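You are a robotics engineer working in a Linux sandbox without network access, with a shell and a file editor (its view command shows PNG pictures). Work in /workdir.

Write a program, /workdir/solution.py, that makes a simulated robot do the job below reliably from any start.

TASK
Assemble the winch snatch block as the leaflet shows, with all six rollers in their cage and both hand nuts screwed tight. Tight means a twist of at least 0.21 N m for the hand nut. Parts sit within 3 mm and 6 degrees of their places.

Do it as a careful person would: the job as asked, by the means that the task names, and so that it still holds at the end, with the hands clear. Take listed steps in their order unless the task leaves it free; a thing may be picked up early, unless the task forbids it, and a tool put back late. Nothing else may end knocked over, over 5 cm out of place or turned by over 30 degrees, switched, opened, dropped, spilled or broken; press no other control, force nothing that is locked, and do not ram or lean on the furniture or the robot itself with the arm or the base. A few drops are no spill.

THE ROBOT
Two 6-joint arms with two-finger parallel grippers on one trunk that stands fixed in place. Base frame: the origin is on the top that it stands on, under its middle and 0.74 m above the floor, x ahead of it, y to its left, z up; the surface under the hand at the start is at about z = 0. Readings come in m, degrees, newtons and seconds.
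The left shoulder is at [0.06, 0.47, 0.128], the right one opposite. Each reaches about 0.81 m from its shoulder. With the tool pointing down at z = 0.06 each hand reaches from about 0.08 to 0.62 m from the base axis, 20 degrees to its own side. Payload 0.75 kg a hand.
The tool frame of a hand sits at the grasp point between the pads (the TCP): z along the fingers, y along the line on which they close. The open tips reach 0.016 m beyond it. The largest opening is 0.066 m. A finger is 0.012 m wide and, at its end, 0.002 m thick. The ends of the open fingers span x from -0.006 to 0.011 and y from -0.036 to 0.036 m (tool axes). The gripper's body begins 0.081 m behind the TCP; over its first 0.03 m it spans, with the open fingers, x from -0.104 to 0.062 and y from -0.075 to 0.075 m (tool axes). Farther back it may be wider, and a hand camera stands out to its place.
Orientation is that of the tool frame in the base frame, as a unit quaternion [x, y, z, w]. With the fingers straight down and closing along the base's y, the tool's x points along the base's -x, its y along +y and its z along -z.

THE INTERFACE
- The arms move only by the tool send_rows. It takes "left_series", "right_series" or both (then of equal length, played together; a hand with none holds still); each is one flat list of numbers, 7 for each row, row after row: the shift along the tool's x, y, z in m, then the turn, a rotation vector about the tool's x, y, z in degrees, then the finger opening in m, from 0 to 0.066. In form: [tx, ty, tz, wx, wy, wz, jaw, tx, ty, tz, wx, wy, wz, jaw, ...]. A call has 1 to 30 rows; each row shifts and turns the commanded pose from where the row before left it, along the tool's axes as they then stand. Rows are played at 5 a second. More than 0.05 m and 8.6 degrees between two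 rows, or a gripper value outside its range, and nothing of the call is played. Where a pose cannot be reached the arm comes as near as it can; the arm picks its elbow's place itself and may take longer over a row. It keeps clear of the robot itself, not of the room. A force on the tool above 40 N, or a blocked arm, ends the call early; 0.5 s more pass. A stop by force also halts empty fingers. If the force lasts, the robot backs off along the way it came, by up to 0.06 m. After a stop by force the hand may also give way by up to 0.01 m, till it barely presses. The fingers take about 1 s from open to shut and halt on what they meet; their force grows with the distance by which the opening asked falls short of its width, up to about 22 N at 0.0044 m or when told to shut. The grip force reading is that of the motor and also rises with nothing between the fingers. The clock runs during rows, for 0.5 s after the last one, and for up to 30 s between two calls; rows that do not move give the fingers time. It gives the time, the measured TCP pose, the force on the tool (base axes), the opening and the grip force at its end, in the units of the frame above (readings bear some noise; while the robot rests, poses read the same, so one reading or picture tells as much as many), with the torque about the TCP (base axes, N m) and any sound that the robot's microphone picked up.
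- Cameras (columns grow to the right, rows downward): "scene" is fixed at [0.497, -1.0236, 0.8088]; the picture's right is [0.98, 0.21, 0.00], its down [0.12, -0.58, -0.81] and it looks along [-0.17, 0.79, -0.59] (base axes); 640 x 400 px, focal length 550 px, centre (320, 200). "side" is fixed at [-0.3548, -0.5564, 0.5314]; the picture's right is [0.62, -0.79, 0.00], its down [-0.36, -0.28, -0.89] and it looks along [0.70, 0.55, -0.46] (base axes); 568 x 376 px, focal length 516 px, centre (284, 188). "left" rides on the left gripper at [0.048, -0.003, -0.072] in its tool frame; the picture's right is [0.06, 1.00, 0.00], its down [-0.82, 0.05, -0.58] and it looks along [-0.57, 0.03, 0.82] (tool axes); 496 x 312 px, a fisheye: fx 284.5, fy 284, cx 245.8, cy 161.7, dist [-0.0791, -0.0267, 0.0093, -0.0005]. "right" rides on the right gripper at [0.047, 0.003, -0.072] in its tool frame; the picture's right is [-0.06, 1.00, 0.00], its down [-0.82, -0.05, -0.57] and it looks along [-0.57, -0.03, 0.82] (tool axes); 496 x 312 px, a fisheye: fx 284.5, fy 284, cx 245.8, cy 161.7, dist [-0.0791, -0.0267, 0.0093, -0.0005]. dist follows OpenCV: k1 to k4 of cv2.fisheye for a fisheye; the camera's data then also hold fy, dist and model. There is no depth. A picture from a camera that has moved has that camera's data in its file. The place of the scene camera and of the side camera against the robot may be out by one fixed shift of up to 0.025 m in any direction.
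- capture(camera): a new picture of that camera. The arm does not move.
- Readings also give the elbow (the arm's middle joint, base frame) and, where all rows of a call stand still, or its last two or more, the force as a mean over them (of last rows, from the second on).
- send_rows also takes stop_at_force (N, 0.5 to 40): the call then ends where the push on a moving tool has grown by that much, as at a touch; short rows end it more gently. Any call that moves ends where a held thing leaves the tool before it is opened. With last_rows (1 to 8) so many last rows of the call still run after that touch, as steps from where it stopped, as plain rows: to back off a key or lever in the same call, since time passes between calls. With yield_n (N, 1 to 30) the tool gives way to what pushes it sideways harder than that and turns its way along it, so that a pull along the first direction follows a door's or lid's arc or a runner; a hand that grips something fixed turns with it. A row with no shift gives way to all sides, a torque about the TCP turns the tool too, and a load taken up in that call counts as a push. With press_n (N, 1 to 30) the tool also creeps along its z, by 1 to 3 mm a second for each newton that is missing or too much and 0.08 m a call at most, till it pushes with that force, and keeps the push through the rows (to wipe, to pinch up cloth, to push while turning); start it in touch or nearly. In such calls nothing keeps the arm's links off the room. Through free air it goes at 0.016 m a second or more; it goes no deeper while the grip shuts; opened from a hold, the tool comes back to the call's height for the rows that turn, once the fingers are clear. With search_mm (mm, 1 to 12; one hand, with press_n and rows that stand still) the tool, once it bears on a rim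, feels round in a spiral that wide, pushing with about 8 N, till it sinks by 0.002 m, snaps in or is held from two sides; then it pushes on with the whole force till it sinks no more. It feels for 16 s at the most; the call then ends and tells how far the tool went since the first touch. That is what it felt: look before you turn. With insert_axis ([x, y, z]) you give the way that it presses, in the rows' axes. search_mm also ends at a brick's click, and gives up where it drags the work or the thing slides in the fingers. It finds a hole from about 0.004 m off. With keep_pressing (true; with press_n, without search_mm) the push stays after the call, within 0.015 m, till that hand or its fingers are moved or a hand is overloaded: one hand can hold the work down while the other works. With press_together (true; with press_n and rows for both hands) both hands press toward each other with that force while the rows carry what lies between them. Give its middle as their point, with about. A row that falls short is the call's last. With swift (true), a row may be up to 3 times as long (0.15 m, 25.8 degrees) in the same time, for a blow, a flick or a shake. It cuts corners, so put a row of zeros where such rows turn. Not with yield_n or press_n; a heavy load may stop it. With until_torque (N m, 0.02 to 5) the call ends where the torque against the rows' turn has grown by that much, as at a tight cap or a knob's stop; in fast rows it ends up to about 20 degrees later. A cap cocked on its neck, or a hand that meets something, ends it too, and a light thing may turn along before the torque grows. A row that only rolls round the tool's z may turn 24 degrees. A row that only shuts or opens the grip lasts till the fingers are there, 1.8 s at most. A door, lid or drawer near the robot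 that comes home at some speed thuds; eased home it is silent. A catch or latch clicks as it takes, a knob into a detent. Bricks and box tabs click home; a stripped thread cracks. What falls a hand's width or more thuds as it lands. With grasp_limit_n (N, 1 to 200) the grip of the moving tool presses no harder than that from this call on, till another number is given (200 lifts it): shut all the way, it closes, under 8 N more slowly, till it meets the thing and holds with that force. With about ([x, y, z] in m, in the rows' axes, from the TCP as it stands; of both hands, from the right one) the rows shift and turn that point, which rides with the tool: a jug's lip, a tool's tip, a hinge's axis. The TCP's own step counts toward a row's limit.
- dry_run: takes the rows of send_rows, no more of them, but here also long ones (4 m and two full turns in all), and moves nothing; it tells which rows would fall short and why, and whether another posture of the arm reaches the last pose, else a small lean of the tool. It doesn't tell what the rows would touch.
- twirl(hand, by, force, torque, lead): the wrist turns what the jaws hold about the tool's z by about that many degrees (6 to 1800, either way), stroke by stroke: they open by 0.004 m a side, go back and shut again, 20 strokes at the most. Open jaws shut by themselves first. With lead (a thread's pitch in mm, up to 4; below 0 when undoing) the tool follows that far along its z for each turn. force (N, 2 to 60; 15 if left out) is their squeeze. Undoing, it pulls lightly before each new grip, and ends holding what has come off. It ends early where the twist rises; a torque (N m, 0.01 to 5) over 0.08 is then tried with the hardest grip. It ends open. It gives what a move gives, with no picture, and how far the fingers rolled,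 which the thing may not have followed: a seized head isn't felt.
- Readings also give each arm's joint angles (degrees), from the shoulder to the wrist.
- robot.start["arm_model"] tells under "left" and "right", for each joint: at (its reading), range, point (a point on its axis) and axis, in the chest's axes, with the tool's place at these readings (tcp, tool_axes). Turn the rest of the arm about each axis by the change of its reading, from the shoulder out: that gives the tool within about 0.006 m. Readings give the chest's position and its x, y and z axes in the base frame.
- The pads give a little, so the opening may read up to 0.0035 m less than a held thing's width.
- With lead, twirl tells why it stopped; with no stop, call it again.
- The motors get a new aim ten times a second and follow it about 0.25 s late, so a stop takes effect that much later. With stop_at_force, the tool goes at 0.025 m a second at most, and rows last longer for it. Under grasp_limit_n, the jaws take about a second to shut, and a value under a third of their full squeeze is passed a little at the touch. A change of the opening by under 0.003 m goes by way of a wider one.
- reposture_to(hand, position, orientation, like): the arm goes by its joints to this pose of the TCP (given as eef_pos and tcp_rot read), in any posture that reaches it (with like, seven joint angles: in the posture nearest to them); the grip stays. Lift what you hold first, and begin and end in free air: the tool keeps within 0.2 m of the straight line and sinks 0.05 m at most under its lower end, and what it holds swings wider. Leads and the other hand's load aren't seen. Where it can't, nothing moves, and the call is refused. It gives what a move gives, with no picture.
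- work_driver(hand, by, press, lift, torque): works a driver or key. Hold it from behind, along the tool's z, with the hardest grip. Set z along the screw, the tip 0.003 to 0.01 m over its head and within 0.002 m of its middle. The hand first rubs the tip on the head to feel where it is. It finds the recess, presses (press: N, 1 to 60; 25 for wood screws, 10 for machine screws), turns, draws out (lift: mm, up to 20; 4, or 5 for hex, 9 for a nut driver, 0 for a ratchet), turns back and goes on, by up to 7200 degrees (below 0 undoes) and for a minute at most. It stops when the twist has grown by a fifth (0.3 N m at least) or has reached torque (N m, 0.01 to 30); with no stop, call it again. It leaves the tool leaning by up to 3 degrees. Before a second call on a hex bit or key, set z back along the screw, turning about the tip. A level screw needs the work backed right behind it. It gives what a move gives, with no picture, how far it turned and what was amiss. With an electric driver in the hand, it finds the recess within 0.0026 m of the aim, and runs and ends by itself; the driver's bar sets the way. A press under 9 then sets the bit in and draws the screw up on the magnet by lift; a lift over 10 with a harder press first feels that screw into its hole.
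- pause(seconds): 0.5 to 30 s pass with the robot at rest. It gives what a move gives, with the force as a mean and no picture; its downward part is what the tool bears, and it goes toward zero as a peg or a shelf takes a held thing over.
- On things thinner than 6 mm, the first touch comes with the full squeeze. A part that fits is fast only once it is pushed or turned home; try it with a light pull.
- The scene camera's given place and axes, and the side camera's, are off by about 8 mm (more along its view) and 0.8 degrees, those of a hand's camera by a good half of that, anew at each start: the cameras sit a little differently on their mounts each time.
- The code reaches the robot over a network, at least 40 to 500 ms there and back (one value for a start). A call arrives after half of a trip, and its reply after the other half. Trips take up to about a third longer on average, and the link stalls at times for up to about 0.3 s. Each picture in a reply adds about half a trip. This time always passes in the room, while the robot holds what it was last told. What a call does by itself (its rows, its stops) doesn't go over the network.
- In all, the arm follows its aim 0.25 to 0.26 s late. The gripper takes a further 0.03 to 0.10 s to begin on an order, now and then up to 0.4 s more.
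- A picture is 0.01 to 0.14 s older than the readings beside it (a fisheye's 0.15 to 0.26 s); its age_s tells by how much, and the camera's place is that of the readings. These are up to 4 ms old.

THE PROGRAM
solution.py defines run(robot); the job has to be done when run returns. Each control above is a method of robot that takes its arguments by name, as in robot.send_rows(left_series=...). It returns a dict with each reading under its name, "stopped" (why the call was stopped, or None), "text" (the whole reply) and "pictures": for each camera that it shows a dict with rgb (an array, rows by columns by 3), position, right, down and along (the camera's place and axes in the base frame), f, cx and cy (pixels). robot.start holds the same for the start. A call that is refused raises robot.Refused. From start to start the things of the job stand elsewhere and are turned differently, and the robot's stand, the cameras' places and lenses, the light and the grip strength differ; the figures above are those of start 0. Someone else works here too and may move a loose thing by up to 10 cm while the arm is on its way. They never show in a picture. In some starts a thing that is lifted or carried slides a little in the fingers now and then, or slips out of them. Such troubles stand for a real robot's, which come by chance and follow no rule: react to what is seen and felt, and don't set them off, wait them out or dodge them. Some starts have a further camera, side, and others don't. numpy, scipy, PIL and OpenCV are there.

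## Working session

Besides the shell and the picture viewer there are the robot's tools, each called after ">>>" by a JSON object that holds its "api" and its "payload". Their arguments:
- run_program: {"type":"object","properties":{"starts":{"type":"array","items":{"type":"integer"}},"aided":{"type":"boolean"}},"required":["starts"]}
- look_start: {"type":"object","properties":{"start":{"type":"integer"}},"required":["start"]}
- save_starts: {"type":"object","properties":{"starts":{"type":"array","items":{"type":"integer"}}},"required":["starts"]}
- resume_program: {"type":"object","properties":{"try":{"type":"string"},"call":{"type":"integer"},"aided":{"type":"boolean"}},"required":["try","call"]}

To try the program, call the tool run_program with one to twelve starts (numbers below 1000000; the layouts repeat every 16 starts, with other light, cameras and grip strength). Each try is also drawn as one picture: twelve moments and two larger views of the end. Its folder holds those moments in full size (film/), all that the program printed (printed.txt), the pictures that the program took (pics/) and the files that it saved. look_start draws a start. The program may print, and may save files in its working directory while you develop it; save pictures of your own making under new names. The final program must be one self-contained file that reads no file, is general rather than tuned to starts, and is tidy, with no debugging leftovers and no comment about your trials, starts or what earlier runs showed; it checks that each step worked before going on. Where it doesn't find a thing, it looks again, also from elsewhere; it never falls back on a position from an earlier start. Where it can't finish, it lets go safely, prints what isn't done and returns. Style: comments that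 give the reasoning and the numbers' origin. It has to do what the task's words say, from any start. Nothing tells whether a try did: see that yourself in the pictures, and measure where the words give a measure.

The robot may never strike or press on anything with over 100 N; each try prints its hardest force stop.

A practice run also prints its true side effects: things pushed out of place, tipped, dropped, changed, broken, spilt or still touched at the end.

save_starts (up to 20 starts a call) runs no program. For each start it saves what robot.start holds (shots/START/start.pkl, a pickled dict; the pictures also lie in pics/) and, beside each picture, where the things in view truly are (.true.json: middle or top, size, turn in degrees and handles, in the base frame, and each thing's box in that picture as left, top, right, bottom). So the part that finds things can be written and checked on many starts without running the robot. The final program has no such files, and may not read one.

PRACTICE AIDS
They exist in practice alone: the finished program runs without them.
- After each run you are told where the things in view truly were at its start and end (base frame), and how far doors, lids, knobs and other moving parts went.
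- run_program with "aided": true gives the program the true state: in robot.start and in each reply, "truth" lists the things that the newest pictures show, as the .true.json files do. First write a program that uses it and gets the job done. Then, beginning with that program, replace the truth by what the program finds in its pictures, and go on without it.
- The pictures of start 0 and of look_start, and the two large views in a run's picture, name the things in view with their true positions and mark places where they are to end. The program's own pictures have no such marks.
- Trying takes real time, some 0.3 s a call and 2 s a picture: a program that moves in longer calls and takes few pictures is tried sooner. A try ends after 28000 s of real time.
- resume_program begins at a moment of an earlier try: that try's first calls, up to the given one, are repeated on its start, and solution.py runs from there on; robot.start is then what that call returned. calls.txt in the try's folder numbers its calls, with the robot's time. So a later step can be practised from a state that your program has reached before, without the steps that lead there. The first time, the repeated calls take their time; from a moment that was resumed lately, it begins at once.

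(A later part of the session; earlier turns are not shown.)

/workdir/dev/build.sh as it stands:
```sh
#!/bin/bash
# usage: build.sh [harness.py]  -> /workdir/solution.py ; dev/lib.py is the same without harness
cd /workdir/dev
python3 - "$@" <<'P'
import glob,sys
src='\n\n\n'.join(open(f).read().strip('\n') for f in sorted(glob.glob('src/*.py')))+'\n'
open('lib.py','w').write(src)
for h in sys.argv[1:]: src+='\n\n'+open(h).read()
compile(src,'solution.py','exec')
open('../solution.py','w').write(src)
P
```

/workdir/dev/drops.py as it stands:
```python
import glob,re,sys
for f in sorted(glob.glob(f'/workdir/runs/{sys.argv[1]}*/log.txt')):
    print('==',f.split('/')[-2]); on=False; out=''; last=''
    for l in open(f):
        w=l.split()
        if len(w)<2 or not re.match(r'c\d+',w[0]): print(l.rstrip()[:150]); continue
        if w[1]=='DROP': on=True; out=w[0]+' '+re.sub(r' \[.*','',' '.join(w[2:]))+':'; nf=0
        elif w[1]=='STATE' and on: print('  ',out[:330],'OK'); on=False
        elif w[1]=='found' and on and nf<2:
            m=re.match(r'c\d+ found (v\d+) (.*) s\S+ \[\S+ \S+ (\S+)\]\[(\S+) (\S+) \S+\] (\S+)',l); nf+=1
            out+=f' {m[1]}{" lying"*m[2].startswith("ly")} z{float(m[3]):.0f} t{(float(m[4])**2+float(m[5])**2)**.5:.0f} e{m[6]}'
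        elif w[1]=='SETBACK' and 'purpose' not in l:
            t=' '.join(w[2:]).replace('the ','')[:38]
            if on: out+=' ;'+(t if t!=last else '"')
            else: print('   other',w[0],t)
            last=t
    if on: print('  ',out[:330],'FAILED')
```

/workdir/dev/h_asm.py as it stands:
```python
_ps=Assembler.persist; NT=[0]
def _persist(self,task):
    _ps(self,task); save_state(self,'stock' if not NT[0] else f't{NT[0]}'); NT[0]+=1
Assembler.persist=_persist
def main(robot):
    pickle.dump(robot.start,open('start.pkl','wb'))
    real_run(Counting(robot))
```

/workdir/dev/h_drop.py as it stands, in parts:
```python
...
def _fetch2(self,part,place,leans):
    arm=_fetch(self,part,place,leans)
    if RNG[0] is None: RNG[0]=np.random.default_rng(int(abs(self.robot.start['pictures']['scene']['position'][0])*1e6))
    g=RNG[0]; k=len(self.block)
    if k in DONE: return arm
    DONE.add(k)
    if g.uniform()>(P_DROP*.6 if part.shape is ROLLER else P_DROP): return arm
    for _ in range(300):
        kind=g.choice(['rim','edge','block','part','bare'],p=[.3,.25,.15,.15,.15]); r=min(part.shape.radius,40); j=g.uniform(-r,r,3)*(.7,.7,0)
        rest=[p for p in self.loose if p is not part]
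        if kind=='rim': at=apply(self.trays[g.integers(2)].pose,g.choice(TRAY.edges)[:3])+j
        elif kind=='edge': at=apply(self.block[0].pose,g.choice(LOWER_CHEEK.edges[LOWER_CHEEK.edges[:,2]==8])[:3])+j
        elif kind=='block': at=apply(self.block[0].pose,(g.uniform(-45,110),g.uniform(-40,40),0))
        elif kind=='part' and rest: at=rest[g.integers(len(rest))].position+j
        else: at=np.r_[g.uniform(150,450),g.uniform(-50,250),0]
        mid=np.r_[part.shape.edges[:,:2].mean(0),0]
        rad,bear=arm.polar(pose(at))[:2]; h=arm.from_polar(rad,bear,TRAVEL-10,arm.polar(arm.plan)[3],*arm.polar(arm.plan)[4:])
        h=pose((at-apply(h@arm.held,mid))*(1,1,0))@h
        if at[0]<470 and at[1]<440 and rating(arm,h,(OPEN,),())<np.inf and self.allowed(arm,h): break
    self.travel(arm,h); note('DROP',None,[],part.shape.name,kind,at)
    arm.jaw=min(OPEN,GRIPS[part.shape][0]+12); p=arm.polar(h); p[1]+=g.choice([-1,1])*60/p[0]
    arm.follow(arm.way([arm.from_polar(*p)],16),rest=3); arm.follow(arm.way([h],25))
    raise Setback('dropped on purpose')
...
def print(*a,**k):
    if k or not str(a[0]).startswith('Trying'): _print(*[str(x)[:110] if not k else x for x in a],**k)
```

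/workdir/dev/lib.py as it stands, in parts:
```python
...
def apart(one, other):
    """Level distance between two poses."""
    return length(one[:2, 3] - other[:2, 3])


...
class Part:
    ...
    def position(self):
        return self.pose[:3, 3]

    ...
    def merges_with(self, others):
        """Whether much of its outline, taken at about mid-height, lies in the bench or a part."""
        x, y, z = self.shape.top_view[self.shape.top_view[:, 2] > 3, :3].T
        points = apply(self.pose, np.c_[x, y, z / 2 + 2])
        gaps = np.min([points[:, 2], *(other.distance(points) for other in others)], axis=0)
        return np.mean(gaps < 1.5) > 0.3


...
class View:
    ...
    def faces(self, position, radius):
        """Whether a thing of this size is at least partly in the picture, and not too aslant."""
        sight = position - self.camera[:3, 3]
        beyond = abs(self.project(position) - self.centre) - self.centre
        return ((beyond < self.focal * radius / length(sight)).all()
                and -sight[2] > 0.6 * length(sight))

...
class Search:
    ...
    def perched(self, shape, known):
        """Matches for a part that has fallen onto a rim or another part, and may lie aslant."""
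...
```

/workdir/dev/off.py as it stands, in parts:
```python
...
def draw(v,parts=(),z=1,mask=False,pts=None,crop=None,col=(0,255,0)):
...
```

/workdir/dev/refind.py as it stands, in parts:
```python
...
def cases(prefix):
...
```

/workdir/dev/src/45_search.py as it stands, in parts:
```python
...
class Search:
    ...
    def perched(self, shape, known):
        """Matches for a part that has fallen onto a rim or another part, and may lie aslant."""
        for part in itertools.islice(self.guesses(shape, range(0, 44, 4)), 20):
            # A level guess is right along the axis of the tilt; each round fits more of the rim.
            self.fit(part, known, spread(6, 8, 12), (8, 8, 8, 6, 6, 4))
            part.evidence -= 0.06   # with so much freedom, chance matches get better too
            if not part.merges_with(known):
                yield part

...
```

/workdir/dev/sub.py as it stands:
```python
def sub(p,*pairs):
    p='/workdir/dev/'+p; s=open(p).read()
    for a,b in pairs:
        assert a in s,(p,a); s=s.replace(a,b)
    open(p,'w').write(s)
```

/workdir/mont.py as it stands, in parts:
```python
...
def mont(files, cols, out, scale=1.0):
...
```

```bash
cd /workdir && cat > /tmp/e1.py <<'E'
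from sub import sub
sub('src/45_search.py',("""            if not part.merges_with(known):
""","""            if part.position[2] > -3 and not part.merges_with(known):
"""))
E
./py /tmp/e1.py && dev/build.sh h_base.py h_asm.py && (time python3 dev/mock.py 016_start0 14 2>&1 | tail -8); (time ./py dev/refind.py 024 2>&1 | cut -c1-200 | tail -50)
```

```text
The snatch block is assembled, and both hand nuts are tight.
61 58 cage [182. 377.  17.]  |  z3.1 t0 e0.09 /  z13.4 t7 e0.06 4s
62 44 inner race [278. 231.   0.]  |  z-0.7 t0 e0.43 /  z-1.5 t7 e0.42 | ly z-0.1 t0 e0.26 / lyF[280 247] z2.6 t34 e0.24 6s
62 58 cage [318.  36.   0.]  |  z0.5 t0 e0.15 /  z17.9 t1 e0.20 4s
63 34 washer [362. 149.  11.]  | F[250 276] z-1.8 t0 e0.16 /  z10.8 t8 e0.57 1s
63 119 bush [251. 188.  -2.]  |  z-2.6 t0 e0.15 /  z4.5 t46 e0.15 | ly z1.0 t0 e0.54 / ly z1.1 t2 e0.49 5s
64 34 washer [ 333. -133.   12.]  | F[209 243] z-1.2 t0 e0.67 / F[209 243] z-1.3 t0 e0.61 1s
64 48 sheave [449. 118.  14.]  | F[474 125] z3.7 t0 e0.14 /  z11.7 t14 e0.47 1s
64 85 roller [ 456. -124.    4.]  | F[ 265 -114] z-0.3 t0 e0.17 / F[117  30] z7.9 t0 e0.45 | lyF[266 -88] z1.6 t0 e0.14 / lyF[ 231 -106] z2.8 t1 e0.09 4s
64 126 bush [ 200. -244.   -2.]  |  z-2.4 t0 e0.14 / F[ 369 -378] z5.5 t9 e0.08 | ly z0.6 t0 e0.60 / ly z0.8 t2 e0.56 5s
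64 160 hand nut [156. -27.   0.]  |  z-0.4 t0 e0.53 /  z-0.5 t2 e0.46 | ly z-0.3 t0 e0.30 / lyF[84 17] z0.5 t37 e0.06 5s
66 62 roller [ 228. -157.    0.]  | F[196 194] z1.2 t0 e0.16 / F[299 112] z43.0 t10 e0.17 | lyF[197 198] z0.2 t0 e0.35 / lyF[206 202] z1.2 t11 e0.22 4s
66 110 roller [ 228. -157.    0.]  | F[241 234] z4.3 t0 e0.16 / F[320 527] z34.6 t15 e0.19 | lyF[167 388] z1.1 t0 e0.54 / lyF[166 388] z0.6 t6 e0.47 3s
67 34 washer [184.  39.   0.]  |  z-1.3 t0 e0.70 /  z-1.3 t1 e0.64 2s
67 48 sheave [293.  97.  30.]  | F[406 182] z-2.4 t0 e0.10 /  z34.2 t6 e0.12 2s
67 87 inner race [432. 392.  17.]  | F[552 397] z4.5 t0 e0.15 /  z15.1 t4 e0.51 | lyF[544 301] z2.4 t0 e0.03 / ly z10.8 t14 e0.27 5s
67 99 cage [331. 172.  33.]  | F[459  77] z4.3 t0 e0.06 /  z33.3 t2 e0.47 3s
67 128 roller [ 462. -311.    4.]  | F[430 115] z0.4 t0 e0.21 / F[314 137] z14.4 t11 e0.20 | lyF[159 216] z-0.3 t0 e0.13 / lyF[372 344] z9.1 t9 e0.10 4s
68 75 roller [382. 205.  -4.]  | F[419 302] z-0.9 t0 e0.16 / F[298 143] z14.8 t8 e0.18 | ly z-0.7 t0 e0.43 / ly z-1.0 t1 e0.37 5s
69 34 washer [309.  78.  11.]  | F[423 196] z12.0 t0 e0.10 /  z10.7 t12 e0.46 2s
69 82 cage [298.   9.   0.]  |  z-0.3 t0 e0.49 /  z-0.3 t0 e0.43 4s
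69 104 roller [331.   4.  -4.]  | F[445 -30] z-0.7 t0 e0.16 / F[268 135] z15.4 t16 e0.18 | ly z-0.0 t0 e0.27 / ly z0.2 t6 e0.22 5s
69 138 roller [523. 174.  -4.]  | F[320  25] z0.5 t0 e0.15 / F[293 139] z7.8 t4 e0.19 | lyF[225 248] z1.1 t0 e0.15 / lyF[179 109] z6.8 t13 e0.16 5s
71 34 washer [183. 159.   6.]  |  z6.4 t0 e0.43 /  z6.2 t13 e0.60 2s
71 101 cage [171.  47.  15.]  | F[ 254 -100] z3.7 t0 e0.09 /  z17.3 t3 e0.07 3s
73 47 cage [253.  83.  47.]  | - /  z48.5 t34 e0.35 2s
73 113 bush [313.  58.  33.]  | F[164 -49] z4.3 t0 e0.12 /  z32.7 t1 e0.51 | lyF[169 -48] z-0.1 t0 e0.01 / lyF[327 142] z23.4 t6 e0.02 6s
73 132 upper cheek [454. 193.   9.]  |  z6.8 t0 e0.34 /  z7.4 t7 e0.65 4s
73 144 hand nut [275. 198.   0.]  |  z-2.0 t0 e0.37 /  z-2.4 t4 e0.32 | ly z-3.7 t0 e0.31 / lyF[358 187] z9.3 t27 e0.25 7s
real	1m0.970s
user	0m35.837s
sys	0m0.371s

real	1m45.958s
user	1m47.176s
sys	0m1.256s
```

```bash
cd /workdir && cat > /tmp/c3.py <<'E'
from refind import *
for d,n,b,sh,S,T in cases('024_start64'):
    if n!=85: continue
    K=b.loose+b.block
    P=sorted(S.perched(sh,K),key=lambda p:-p.evidence)[0]
    print(P.position,P.evidence,P.support)
    for p in K:
        if apart(p.pose,P.pose)<90: print(p.shape.name,p.position.round(1))
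    ims=[draw(v,[P],2,crop=(P.position+(0,0,14),190)) for v in S.views if v.faces(P.position,6)]
    mont(ims,5,'/workdir/v/a.png')
E
./py /tmp/c3.py
```

```text
[117.21  29.98   7.92] 0.4484195286313098 0.6254367217289922
```

View /workdir/v/a.png

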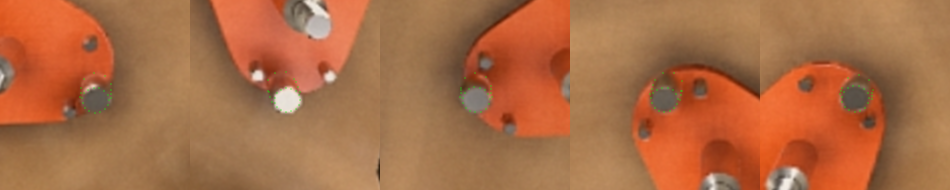

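```bash
cd /workdir; for d in runs/01[5-9]* runs/02[0-3]*; do grep -h -o "the [a-z ]* has slipped" $d/printed.txt | sort -u | sed "s|^|$(basename $d) |"; done | awk '{print $3,$4}' | sort | uniq -c
```

```text
      1 eye has
      1 hand nut
```

```bash
cd /workdir && for d in runs/01[0-9]* runs/02[0-3]*; do cat $d/printed.txt $d/log.txt 2>/dev/null | grep -a -i -E "left the tool|slipped|lost|fell" | cut -c1-150 | sort -u | head -3 | sed "s|^|$(basename $d) |"; done; grep -n -i "left the tool\|stopped" dev/src/20_arm.py
```

```text
010_start1 c169 !! send_rows stopped in row 1 (right hand): the held thing left the tool; the commanded pose is now the measured one | clock: 226.1 / right joint
010_start1 c169 SETBACK eye s0.15 [464.1 -168.0 22.7][-0.1 1.8 -88.5] the right arm stopped: stopped in row 1 (right hand): the held thing left the tool; the com
011_start0     raise Setback(f"the {part.shape.name} has slipped")
011_start0 <run_path>.Setback: the lower cheek has slipped
011_start0 HARNESS CAUGHT <run_path>.Setback: the lower cheek has slipped
012_start2     raise Setback(f"the {part.shape.name} has slipped")
012_start2 <run_path>.Setback: the inner race has slipped
012_start2 HARNESS CAUGHT <run_path>.Setback: the inner race has slipped
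012_start6     raise Setback(f"the {part.shape.name} has slipped")
012_start6 <run_path>.Setback: the inner race has slipped
012_start6 HARNESS CAUGHT <run_path>.Setback: the inner race has slipped
016_start1 c449 SETBACK the roller has slipped
016_start1 c93 !! send_rows stopped in row 8 (left hand): the held thing left the tool; the commanded pose is now the measured one | clock: 187.7 / left joints a
016_start1 c93 SETBACK the left arm stopped: stopped in row 8 (left hand): the held thing left the tool; the commanded pose is now the measured one
016_start12 c133 !! send_rows stopped in row 8 (left hand): the held thing left the tool; the commanded pose is now the measured one | clock: 245.5 / left joints 
016_start12 c133 SETBACK the left arm stopped: stopped in row 8 (left hand): the held thing left the tool; the commanded pose is now the measured one
016_start14 c252 SETBACK the roller has slipped
018_start3     raise Setback(f"the {part.shape.name} has slipped")
018_start3 <run_path>.Setback: the hand nut has slipped
018_start3 HARNESS CAUGHT <run_path>.Setback: the hand nut has slipped
019_start3 c1072 !! send_rows stopped in row 10 (left hand): the held thing left the tool; the commanded pose is now the measured one | clock: 1600.7 / left join
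019_start3 c1072 SETBACK the left arm stopped: stopped in row 10 (left hand): the held thing left the tool; the commanded pose is now the measured one
019_start3 c918 !! send_rows stopped in row 7 (left hand): the held thing left the tool; the commanded pose is now the measured one | clock: 1358.9 / left joints
021_start14 c469 SETBACK the roller has slipped
021_start16 c863 SETBACK the roller has slipped
021_start24 c456 SETBACK the roller has slipped
021_start24 c649 SETBACK the roller has slipped
021_start25 c481 !! send_rows stopped in row 7 (left hand): the held thing left the tool; the commanded pose is now the measured one | clock: 615.5 / left joints 
021_start25 c481 SETBACK the left arm stopped: stopped in row 7 (left hand): the held thing left the tool; the commanded pose is now the measured one
021_start25 c827 SETBACK the upper cheek has slipped
021_start29 c1249 SETBACK the roller has slipped
022_start29 c724 SETBACK the roller has slipped
022_start35 c1053 !! send_rows stopped in row 1 (left hand): the held thing left the tool; the commanded pose is now the measured one | clock: 1246.8 / left joint
022_start35 c1053 SETBACK the left arm stopped: stopped in row 1 (left hand): the held thing left the tool; the commanded pose is now the measured one
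022_start35 c143 !! send_rows stopped in row 9 (left hand): the held thing left the tool; the commanded pose is now the measured one | clock: 202.1 / left joints 
023_start49 Trying again, as the left arm stopped: stopped in row 9 (left hand): the held thing left the tool; the commanded pose is now the measured one.
023_start51 Trying again, as the left arm stopped: stopped in row 5 (left hand): the held thing left the tool; the commanded pose is now the measured one.
023_start53 Trying again, as the left arm stopped: stopped in row 11 (left hand): the held thing left the tool; the commanded pose is now the measured one.
023_start54 Trying again, as the eye has slipped.
186:            if self.reply["stopped"] or "out of reach" in self.reply["text"]:
189:                raise Setback(f"the {self.side} arm stopped: "
190:                              f"{self.reply['stopped'] or 'pose out of reach'}")
```

```bash
cd /workdir && sed -i 's/if g.uniform()>(P_DROP\*.6 if part.shape is ROLLER else P_DROP): return arm/if g.uniform()>(P_DROP if part.shape is ROLLER else P_DROP*.6) or part.shape is CAGE: return arm/' dev/h_drop.py && dev/build.sh h_base.py h_asm.py h_drop.py && grep -c "dropped on purpose" solution.py
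```

```text
1
```

>>> {"api": "run_program", "payload": {"starts": [60,65,66,68,69,70,72,74], "aided": true}}

```text
start 60: the program ran to its end; ended at 2150 s after 1902 calls; force stops 0; side effects: none; picture: runs/025_start60/film.png
truly, at the start (base frame, m): lower cheek middle [0.394, 0.052, 0.031], turned -100.0 degrees; thrust washer middle [0.333, -0.133, 0.014], turned -90.0 degrees; thrust washer middle [0.333, -0.211, 0.014], turned -90.0 degrees; inner race middle [0.458, -0.191, 0.015], turned -101.0 degrees; rope sheave middle [0.303, 0.397, 0.015], turned -90.0 degrees; roller cage middle [0.197, 0.154, 0.01], turned -126.0 degrees; steel roller middle [0.503, 0.129, 0.01], turned 70.0 degrees; steel roller middle [0.27, -0.095, 0.014], turned 170.0 degrees; steel roller middle [0.502, -0.03, 0.01], turned 131.0 degrees; steel roller middle [0.175, -0.292, 0.01], turned 84.0 degrees; steel roller middle [0.48, -0.361, 0.01], turned -75.0 degrees; steel roller middle [0.462, -0.312, 0.014], turned 28.0 degrees; spacer bush middle [0.196, -0.15, 0.015], turned 115.0 degrees; anchor eye middle [0.568, -0.258, 0.008], turned -84.0 degrees; upper cheek middle [0.437, 0.354, 0.024], turned -90.0 degrees; hand nut middle [0.399, -0.238, 0.013], turned -139.0 degrees
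truly, at the end (base frame, m): lower cheek middle [0.375, 0.088, 0.031], turned -110.0 degrees; thrust washer middle [0.388, 0.124, 0.01], turned -19.0 degrees; thrust washer middle [0.388, 0.124, 0.036], turned 8.0 degrees; inner race middle [0.388, 0.124, 0.023], turned 15.0 degrees; rope sheave middle [0.387, 0.124, 0.023], turned -88.0 degrees; roller cage middle [0.388, 0.124, 0.022], turned -110.0 degrees; steel roller middle [0.41, 0.127, 0.024], turned -121.0 degrees; steel roller middle [0.38, 0.103, 0.024], turned 69.0 degrees; steel roller middle [0.373, 0.141, 0.024], turned 138.0 degrees; steel roller middle [0.402, 0.107, 0.024], turned -5.0 degrees; steel roller middle [0.366, 0.12, 0.024], turned -100.0 degrees; spacer bush middle [0.355, 0.034, 0.023], turned 104.0 degrees; anchor eye middle [0.341, 0.001, 0.015], turned -113.0 degrees; upper cheek middle [0.377, 0.096, 0.05], turned -110.0 degrees; hand nut middle [0.253, 0.113, 0.009], turned 123.0 degrees; hand nut middle [0.388, 0.124, 0.061], turned -178.0 degrees
The snatch block is assembled, and both hand nuts are tight.

start 65: the program ran to its end; ended at 1813 s after 1310 calls; force stops 0; side effects: none; picture: runs/025_start65/film.png
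truly, at the start (base frame, m): lower cheek middle [0.242, 0.11, 0.031], turned 14.0 degrees; thrust washer middle [0.333, -0.133, 0.014], turned -90.0 degrees; thrust washer middle [0.333, -0.211, 0.014], turned -90.0 degrees; inner race middle [0.625, -0.188, 0.011], turned 90.0 degrees; rope sheave middle [0.3, 0.401, 0.015], turned -91.0 degrees; roller cage middle [0.445, 0.144, 0.01], turned -150.0 degrees; steel roller middle [0.493, -0.127, 0.014], turned -105.0 degrees; steel roller middle [0.404, -0.247, 0.014], turned 69.0 degrees; steel roller middle [0.179, -0.279, 0.01], turned 33.0 degrees; steel roller middle [0.456, -0.004, 0.01], turned -126.0 degrees; steel roller middle [0.303, -0.057, 0.01], turned -43.0 degrees; steel roller middle [0.187, -0.369, 0.01], turned 76.0 degrees; spacer bush middle [0.628, -0.258, 0.015], turned 166.0 degrees; anchor eye middle [0.469, -0.206, 0.012], turned -90.0 degrees; upper cheek middle [0.434, 0.357, 0.024], turned -91.0 degrees; hand nut middle [0.442, 0.048, 0.009], turned 16.0 degrees
truly, at the end (base frame, m): lower cheek middle [0.242, 0.109, 0.031], turned 14.0 degrees; thrust washer middle [0.205, 0.1, 0.01], turned -106.0 degrees; thrust washer middle [0.205, 0.1, 0.036], turned -45.0 degrees; inner race middle [0.205, 0.1, 0.023], turned -27.0 degrees; rope sheave middle [0.206, 0.101, 0.023], turned 153.0 degrees; steel roller middle [0.183, 0.097, 0.024], turned 18.0 degrees; steel roller middle [0.228, 0.103, 0.024], turned 119.0 degrees; steel roller middle [0.212, 0.122, 0.024], turned -28.0 degrees; spacer bush middle [0.297, 0.123, 0.023], turned -104.0 degrees; anchor eye middle [0.331, 0.131, 0.015], turned 15.0 degrees; upper cheek middle [0.233, 0.107, 0.05], turned 14.0 degrees; hand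 nut middle [0.442, 0.048, 0.009], turned 16.0 degrees; hand nut middle [0.204, 0.1, 0.061], turned 79.0 degrees; orange t-shirt middle [0.331, 0.574, 0.036], its own corners (two of the hem, then the upper outer ends) [[0.253, 0.62, 0.006], [0.422, 0.627, 0.007], [0.383, 0.587, 0.006], [0.305, 0.568, 0.005]], the middle of its top edge [0.419, 0.539, 0.017], 18% lying open; sheave tray middle [0.372, 0.356, 0.006], turned -91.0 degrees; t-shirt basket middle [0.33, 0.662, 0.03], turned -180.0 degrees
The snatch block is assembled, and both hand nuts are tight.

start 66: the program ran to its end; ended at 1590 s after 1338 calls; force stops 0; side effects: none; picture: runs/025_start66/film.png
truly, at the start (base frame, m): lower cheek middle [0.301, 0.083, 0.031], turned -100.0 degrees; thrust washer middle [0.333, -0.133, 0.014], turned -90.0 degrees; thrust washer middle [0.333, -0.211, 0.014], turned -90.0 degrees; inner race middle [0.43, -0.034, 0.011], turned 90.0 degrees; rope sheave middle [0.291, 0.385, 0.015], turned -89.0 degrees; roller cage middle [0.451, 0.102, 0.01], turned 83.0 degrees; steel roller middle [0.574, -0.237, 0.01], turned -124.0 degrees; steel roller middle [0.485, -0.301, 0.014], turned -4.0 degrees; steel roller middle [0.197, -0.131, 0.01], turned 97.0 degrees; steel roller middle [0.181, 0.055, 0.01], turned 176.0 degrees; steel roller middle [0.228, -0.157, 0.01], turned -6.0 degrees; steel roller middle [0.326, -0.379, 0.01], turned 169.0 degrees; spacer bush middle [0.418, 0.177, 0.015], turned 161.0 degrees; anchor eye middle [0.469, -0.206, 0.012], turned -90.0 degrees; upper cheek middle [0.504, 0.371, 0.024], turned -1.0 degrees; hand nut middle [0.176, -0.276, 0.009], turned -124.0 degrees
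truly, at the end (base frame, m): lower cheek middle [0.301, 0.083, 0.031], turned -100.0 degrees; thrust washer middle [0.336, -0.151, 0.014], turned -85.0 degrees; thrust washer middle [0.307, 0.121, 0.01], turned -40.0 degrees; inner race middle [0.307, 0.121, 0.023], turned 96.0 degrees; rope sheave middle [0.307, 0.121, 0.023], turned -114.0 degrees; roller cage middle [0.307, 0.121, 0.022], turned 81.0 degrees; steel roller middle [0.303, 0.099, 0.024], turned -106.0 degrees; steel roller middle [0.31, 0.143, 0.024], turned -35.0 degrees; steel roller middle [0.273, 0.212, 0.006], turned -99.0 degrees; spacer bush middle [0.418, 0.177, 0.015], turned 161.0 degrees; anchor eye middle [0.476, -0.213, 0.012], turned -87.0 degrees; upper cheek middle [0.504, 0.371, 0.024], turned -1.0 degrees; hand nut middle [0.176, -0.276, 0.009], turned -124.0 degrees; hand nut middle [0.248, -0.398, 0.009], turned -109.0 degrees; orange t-shirt middle [0.331, 0.574, 0.036], its own corners (two of the hem, then the upper outer ends) [[0.253, 0.62, 0.006], [0.422, 0.627, 0.007], [0.383, 0.587, 0.006], [0.305, 0.568, 0.005]], the middle of its top edge [0.419, 0.539, 0.017], 18% lying open; sheave tray middle [0.364, 0.34, 0.006], turned -89.0 degrees
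Stopped, as the fingers did not close on the roller. Not done: put in the roller, put in the roller, put in th

start 68: the program ran to its end; ended at 2241 s after 1519 calls; force stops 0; side effects: none; picture: runs/025_start68/film.png
truly, at the start (base frame, m): lower cheek middle [0.32, 0.095, 0.031], turned -90.0 degrees; thrust washer middle [0.333, -0.133, 0.014], turned -90.0 degrees; thrust washer middle [0.333, -0.211, 0.014], turned -90.0 degrees; inner race middle [0.427, -0.371, 0.011], turned 40.0 degrees; rope sheave middle [0.296, 0.358, 0.015], turned 8.0 degrees; roller cage middle [0.179, 0.214, 0.01], turned -107.0 degrees; steel roller middle [0.487, -0.049, 0.01], turned -133.0 degrees; steel roller middle [0.489, -0.292, 0.014], turned 54.0 degrees; steel roller middle [0.35, -0.339, 0.01], turned 103.0 degrees; steel roller middle [0.174, -0.244, 0.01], turned 168.0 degrees; steel roller middle [0.227, 0.07, 0.01], turned -167.0 degrees; steel roller middle [0.134, -0.22, 0.01], turned 92.0 degrees; spacer bush middle [0.414, 0.106, 0.015], turned 75.0 degrees; anchor eye middle [0.324, -0.05, 0.008], turned -179.0 degrees; upper cheek middle [0.484, 0.396, 0.024], turned -20.0 degrees; hand nut middle [0.491, 0.024, 0.009], turned 81.0 degrees
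truly, at the end (base frame, m): lower cheek middle [0.32, 0.095, 0.031], turned -90.0 degrees; thrust washer middle [0.32, 0.133, 0.036], turned -62.0 degrees; thrust washer middle [0.32, 0.134, 0.01], turned 0.0 degrees; inner race middle [0.32, 0.134, 0.023], turned 98.0 degrees; rope sheave middle [0.32, 0.134, 0.023], turned -22.0 degrees; roller cage middle [0.321, 0.133, 0.022], turned -91.0 degrees; steel roller middle [0.34, 0.144, 0.024], turned 162.0 degrees; steel roller middle [0.32, 0.111, 0.024], turned 106.0 degrees; steel roller middle [0.301, 0.122, 0.024], turned -43.0 degrees; steel roller middle [0.301, 0.145, 0.024], turned -140.0 degrees; steel roller middle [0.34, 0.122, 0.024], turned 75.0 degrees; spacer bush middle [0.32, 0.038, 0.023], turned 103.0 degrees; anchor eye middle [0.225, -0.081, 0.008], turned -138.0 degrees; upper cheek middle [0.484, 0.396, 0.024], turned -20.0 degrees; hand nut middle [0.491, 0.024, 0.009], turned 81.0 degrees; hand nut middle [0.48, -0.214, 0.013], turned -172.0 degrees
Stopped, as there is no way to grip the eye. Not done: put in the eye, centre the eye, put in the upper cheek,

start 69: the program ran to its end; ended at 2465 s after 1704 calls; force stops 0; side effects: none; picture: runs/025_start69/film.png
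truly, at the start (base frame, m): lower cheek middle [0.252, 0.107, 0.031], turned -165.0 degrees; thrust washer middle [0.333, -0.133, 0.014], turned -90.0 degrees; thrust washer middle [0.333, -0.211, 0.014], turned -90.0 degrees; inner race middle [0.403, -0.382, 0.011], turned -133.0 degrees; rope sheave middle [0.298, 0.394, 0.015], turned -91.0 degrees; roller cage middle [0.451, 0.033, 0.01], turned 173.0 degrees; steel roller middle [0.46, -0.044, 0.01], turned 143.0 degrees; steel roller middle [0.109, -0.356, 0.01], turned -140.0 degrees; steel roller middle [0.314, -0.359, 0.01], turned -49.0 degrees; steel roller middle [0.198, -0.036, 0.01], turned 145.0 degrees; steel roller middle [0.456, -0.288, 0.014], turned 134.0 degrees; steel roller middle [0.392, -0.119, 0.014], turned 136.0 degrees; spacer bush middle [0.585, -0.204, 0.015], turned -29.0 degrees; anchor eye middle [0.471, -0.164, 0.012], turned -98.0 degrees; upper cheek middle [0.432, 0.349, 0.024], turned -91.0 degrees; hand nut middle [0.217, -0.212, 0.009], turned -66.0 degrees
truly, at the end (base frame, m): lower cheek middle [0.252, 0.107, 0.031], turned -165.0 degrees; thrust washer middle [0.33, -0.152, 0.014], turned -87.0 degrees; thrust washer middle [0.29, 0.117, 0.01], turned 124.0 degrees; inner race middle [0.289, 0.116, 0.023], turned -27.0 degrees; rope sheave middle [0.29, 0.116, 0.023], turned -120.0 degrees; roller cage middle [0.29, 0.116, 0.022], turned 133.0 degrees; steel roller middle [0.283, 0.095, 0.024], turned 171.0 degrees; steel roller middle [0.239, 0.084, 0.018], turned -160.0 degrees; steel roller middle [0.268, 0.112, 0.024], turned 18.0 degrees; steel roller middle [0.311, 0.12, 0.024], turned -85.0 degrees; steel roller middle [0.305, 0.1, 0.024], turned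 -4.0 degrees; spacer bush middle [0.585, -0.204, 0.015], turned -29.0 degrees; anchor eye middle [0.47, -0.172, 0.012], turned -93.0 degrees; upper cheek middle [0.432, 0.349, 0.024], turned -91.0 degrees; hand nut middle [0.217, -0.212, 0.009], turned -66.0 degrees; hand nut middle [0.336, -0.053, 0.009], turned -93.0 degrees
Stopped, as the fingers did not close on the roller. Not done: put in the roller, put in the washer, put in th

start 70: the program ran to its end; ended at 2067 s after 1645 calls; force stops 0; side effects: none; picture: runs/025_start70/film.png
truly, at the start (base frame, m): lower cheek middle [0.243, 0.03, 0.031], turned 7.0 degrees; thrust washer middle [0.333, -0.133, 0.014], turned -90.0 degrees; thrust washer middle [0.333, -0.211, 0.014], turned -90.0 degrees; inner race middle [0.316, -0.284, 0.015], turned 149.0 degrees; rope sheave middle [0.303, 0.397, 0.015], turned -90.0 degrees; roller cage middle [0.179, 0.202, 0.01], turned 78.0 degrees; steel roller middle [0.471, -0.02, 0.01], turned 91.0 degrees; steel roller middle [0.404, -0.217, 0.014], turned -159.0 degrees; steel roller middle [0.405, -0.156, 0.014], turned -94.0 degrees; steel roller middle [0.176, -0.104, 0.01], turned 25.0 degrees; steel roller middle [0.309, -0.376, 0.01], turned 30.0 degrees; steel roller middle [0.18, -0.248, 0.01], turned 55.0 degrees; spacer bush middle [0.466, 0.135, 0.015], turned 67.0 degrees; anchor eye middle [0.469, -0.206, 0.012], turned -90.0 degrees; upper cheek middle [0.437, 0.354, 0.024], turned -90.0 degrees; hand nut middle [0.417, 0.028, 0.009], turned -165.0 degrees
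truly, at the end (base frame, m): lower cheek middle [0.243, 0.03, 0.031], turned 7.0 degrees; thrust washer middle [0.205, 0.026, 0.01], turned -70.0 degrees; thrust washer middle [0.197, 0.036, 0.055], turned -60.0 degrees; inner race middle [0.204, 0.025, 0.023], turned 171.0 degrees; rope sheave middle [0.205, 0.026, 0.023], turned -144.0 degrees; roller cage middle [0.205, 0.026, 0.022], turned 65.0 degrees; steel roller middle [0.217, 0.008, 0.023], turned -157.0 degrees; steel roller middle [0.195, 0.006, 0.023], turned -141.0 degrees; steel roller middle [0.182, 0.023, 0.023], turned -128.0 degrees; steel roller middle [0.227, 0.027, 0.023], turned -31.0 degrees; steel roller middle [0.214, 0.047, 0.023], turned 75.0 degrees; steel roller middle [0.193, 0.044, 0.023], turned 100.0 degrees; spacer bush middle [0.466, 0.135, 0.015], turned 67.0 degrees; anchor eye middle [0.469, -0.206, 0.012], turned -90.0 degrees; upper cheek middle [0.437, 0.354, 0.024], turned -90.0 degrees; hand nut middle [0.417, 0.028, 0.009], turned -165.0 degrees
Stopped, as there is no way to grip the washer. Not done: put in the washer, put in the bush, put in the eye,

start 72: the program ran to its end; ended at 1191 s after 1029 calls; force stops 0; side effects: none; picture: runs/025_start72/film.png
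truly, at the start (base frame, m): lower cheek middle [0.274, 0.104, 0.031], turned -1.0 degrees; thrust washer middle [0.333, -0.133, 0.014], turned -90.0 degrees; thrust washer middle [0.333, -0.211, 0.014], turned -90.0 degrees; inner race middle [0.119, -0.257, 0.011], turned -67.0 degrees; rope sheave middle [0.303, 0.397, 0.015], turned -90.0 degrees; roller cage middle [0.326, 0.276, 0.014], turned 20.0 degrees; steel roller middle [0.197, -0.017, 0.01], turned 93.0 degrees; steel roller middle [0.197, -0.185, 0.01], turned 94.0 degrees; steel roller middle [0.432, -0.101, 0.014], turned -127.0 degrees; steel roller middle [0.072, -0.219, 0.01], turned -2.0 degrees; steel roller middle [0.489, -0.116, 0.014], turned 38.0 degrees; steel roller middle [0.148, -0.119, 0.01], turned 163.0 degrees; spacer bush middle [0.454, 0.033, 0.015], turned 104.0 degrees; anchor eye middle [0.445, -0.256, 0.012], turned 140.0 degrees; upper cheek middle [0.437, 0.354, 0.024], turned -90.0 degrees; hand nut middle [0.323, -0.048, 0.009], turned -124.0 degrees
truly, at the end (base frame, m): lower cheek middle [0.275, 0.093, 0.031], turned 4.0 degrees; thrust washer middle [0.236, 0.09, 0.01], turned -86.0 degrees; thrust washer middle [0.333, -0.211, 0.014], turned -90.0 degrees; inner race middle [0.112, 0.108, 0.011], turned -24.0 degrees; rope sheave middle [0.238, 0.084, 0.023], turned -131.0 degrees; roller cage middle [0.326, 0.276, 0.014], turned 21.0 degrees; steel roller middle [0.197, -0.017, 0.01], turned 93.0 degrees; steel roller middle [0.197, -0.185, 0.01], turned 94.0 degrees; steel roller middle [0.432, -0.101, 0.014], turned -127.0 degrees; steel roller middle [0.072, -0.219, 0.01], turned -2.0 degrees; steel roller middle [0.489, -0.116, 0.014], turned 38.0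 degrees; steel roller middle [0.148, -0.119, 0.01], turned 163.0 degrees; spacer bush middle [0.454, 0.033, 0.015], turned 104.0 degrees; anchor eye middle [0.445, -0.256, 0.012], turned 140.0 degrees; upper cheek middle [0.437, 0.354, 0.024], turned -90.0 degrees; hand nut middle [0.323, -0.048, 0.009], turned -124.0 degrees
Stopped, as the inner race does not go in. Not done: put in the inner race, put in the cage, put in the roller

start 74: the program ran to its end; ended at 2776 s after 1763 calls; force stops 0; side effects: none; picture: runs/025_start74/film.png
truly, at the start (base frame, m): lower cheek middle [0.243, 0.083, 0.031], turned -107.0 degrees; thrust washer middle [0.333, -0.133, 0.014], turned -90.0 degrees; thrust washer middle [0.333, -0.211, 0.014], turned -90.0 degrees; inner race middle [0.122, -0.322, 0.011], turned 113.0 degrees; rope sheave middle [0.301, 0.407, 0.015], turned -92.0 degrees; roller cage middle [0.396, 0.126, 0.01], turned -49.0 degrees; steel roller middle [0.282, -0.078, 0.01], turned -117.0 degrees; steel roller middle [0.424, -0.058, 0.01], turned 135.0 degrees; steel roller middle [0.228, -0.099, 0.01], turned -23.0 degrees; steel roller middle [0.325, -0.346, 0.01], turned 153.0 degrees; steel roller middle [0.318, -0.39, 0.01], turned 78.0 degrees; steel roller middle [0.209, -0.163, 0.01], turned -174.0 degrees; spacer bush middle [0.453, -0.01, 0.015], turned 33.0 degrees; anchor eye middle [0.469, -0.206, 0.012], turned -90.0 degrees; upper cheek middle [0.433, 0.358, 0.024], turned -92.0 degrees; hand nut middle [0.162, -0.225, 0.009], turned -22.0 degrees
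truly, at the end (base frame, m): lower cheek middle [0.243, 0.083, 0.031], turned -107.0 degrees; thrust washer middle [0.255, 0.12, 0.01], turned -107.0 degrees; thrust washer middle [0.128, 0.067, 0.002], turned -61.0 degrees; inner race middle [0.254, 0.12, 0.023], turned -168.0 degrees; rope sheave middle [0.255, 0.12, 0.023], turned -125.0 degrees; roller cage middle [0.255, 0.12, 0.022], turned -48.0 degrees; steel roller middle [0.276, 0.124, 0.024], turned -102.0 degrees; spacer bush middle [0.453, -0.01, 0.015], turned 33.0 degrees; anchor eye middle [0.469, -0.207, 0.012], turned -90.0 degrees; upper cheek middle [0.433, 0.358, 0.024], turned -92.0 degrees; hand nut middle [0.162, -0.225, 0.009], turned -22.0 degrees; hand nut middle [0.369, -0.054, 0.009], turned 18.0 degrees; orange t-shirt middle [0.331, 0.574, 0.036], its own corners (two of the hem, then the upper outer ends) [[0.253, 0.62, 0.006], [0.422, 0.627, 0.007], [0.383, 0.587, 0.006], [0.305, 0.568, 0.005]], the middle of its top edge [0.42, 0.539, 0.017], 18% lying open; sheave tray middle [0.371, 0.359, 0.006], turned -92.0 degrees; t-shirt basket middle [0.33, 0.662, 0.03], turned 180.0 degrees; green t-shirt middle [0.32, 0.729, 0.041], its own corners (two of the hem, then the upper outer ends) [[0.422, 0.729, 0.006], [0.29, 0.746, 0.006], [0.295, 0.673, 0.005], [0.356, 0.748, 0.024]], the middle of its top edge [0.395, 0.722, 0.023], 16% lying open
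Stopped, as the fingers did not close on the roller. Not done: put in the roller, put in the washer, put in th
```

```bash
cd /workdir && cp dev/final_023.txt solution.py; python3 dev/drops.py 025 | cut -c1-170 | head -150
```

```text
== 025_start60
   c197 washer bare: v39 z8 t14 e0.65 OK
   c329 sheave rim: v53 z12 t4 e0.50 OK
   c756 roller rim: v93 z44 t19 e0.21 v93 lying z2 t0 e0.39 OK
   c1311 hand nut part: v150 z18 t1 e0.52 ;hand nut has stuck above its seat ;hand nut does not go in v175 z-1 t0 e0.59 ;" ;" ;hand nut is not where it was ;fingers did n
== 025_start65
   c195 sheave edge: v39 z5 t5 e0.47 OK
   other c321 inner race is not where it was
   c733 roller rim: v100 z7 t33 e0.24 v100 lying z-2 t9 e0.39 OK
== 025_start66
   c376 roller bare: v56 z5 t0 e0.22 v56 z20 t30 e0.20 OK
   c633 roller edge: v82 z5 t0 e0.19 v82 z17 t5 e0.18 OK
   other c868 there is no way to grip roller
   other c893 there is no way to grip lying roller
   c998 roller rim: v143 z21 t15 e0.20 v143 z38 t17 e0.18 ;fingers did not close on roller ;" ;" ;left arm stopped: stopped in row 2 (le ;fingers did not close on roller 
== 025_start68
   c582 roller edge: v76 z15 t9 e0.19 v76 lying z-2 t0 e0.29 OK
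   c783 roller rim: v94 z11 t6 e0.18 v94 lying z-2 t0 e0.31 OK
   c1127 bush rim: v130 z4 t0 e0.32 ;fingers met something on their way rou v137 z-1 t0 e0.39 OK
   c1328 eye rim: v151 z0 t0 e0.58 ;there is no way to grip eye v156 z0 t0 e0.49 ;" ;" ;" ;" ;" ;" OK
== 025_start69
   c147 washer bare: v34 z11 t12 e0.44 v34 z-4 t0 e0.20 OK
   c558 roller block: v90 z23 t29 e0.22 v90 lying z2 t0 e0.05 OK
   c1011 roller edge: v141 z6 t3 e0.25 v141 z16 t15 e0.21 OK
   other c1235 fingers did not close on roller
   other c1353 no roller is to be seen
   other c1461 fingers did not close on roller
   other c1509 fingers did not close on roller
   other c1556 fingers did not close on roller
   other c1603 fingers did not close on roller
   other c1651 fingers did not close on roller
   other c1699 fingers did not close on roller
== 025_start70
   c309 roller edge: v52 z4 t0 e0.20 v52 lying z0 t0 e0.45 OK
   other c731 no hand can bring roller to its place
   c842 roller bare: v116 z40 t8 e0.21 v116 lying z-1 t0 e0.53 OK
   c988 washer block: v134 z34 t6 e0.14 v159 z11 t22 e0.23 ;no washer is to be seen ;" ;" ;" ;" ;" ;there is no way to grip washer OK
== 025_start72
   other c292 inner race is not to be seen in its se
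   other c409 inner race does not go in
   other c499 inner race has slipped
   other c619 inner race does not go in
   other c735 inner race does not go in
   other c851 inner race does not go in
   other c914 left arm stopped: stopped in row 1 (le
   other c1009 inner race does not go in
== 025_start74
   other c142 left arm stopped: stopped in row 5 (le
   c487 roller rim: v70 z4 t0 e0.21 v70 lying z-1 t0 e0.53 OK
   c576 roller part: v82 z19 t23 e0.19 v82 lying z-0 t13 e0.42 OK
   c853 roller block: v107 z5 t0 e0.15 v107 lying z-1 t0 e0.12 OK
   other c948 roller is not where it was
   other c1111 no roller is to be seen
   other c1201 there is no way to grip roller
   other c1316 no roller is to be seen
   other c1406 no roller is to be seen
   other c1496 no roller is to be seen
   other c1586 there is no way to grip roller
   other c1712 fingers did not close on roller
   other c1758 fingers did not close on roller
```

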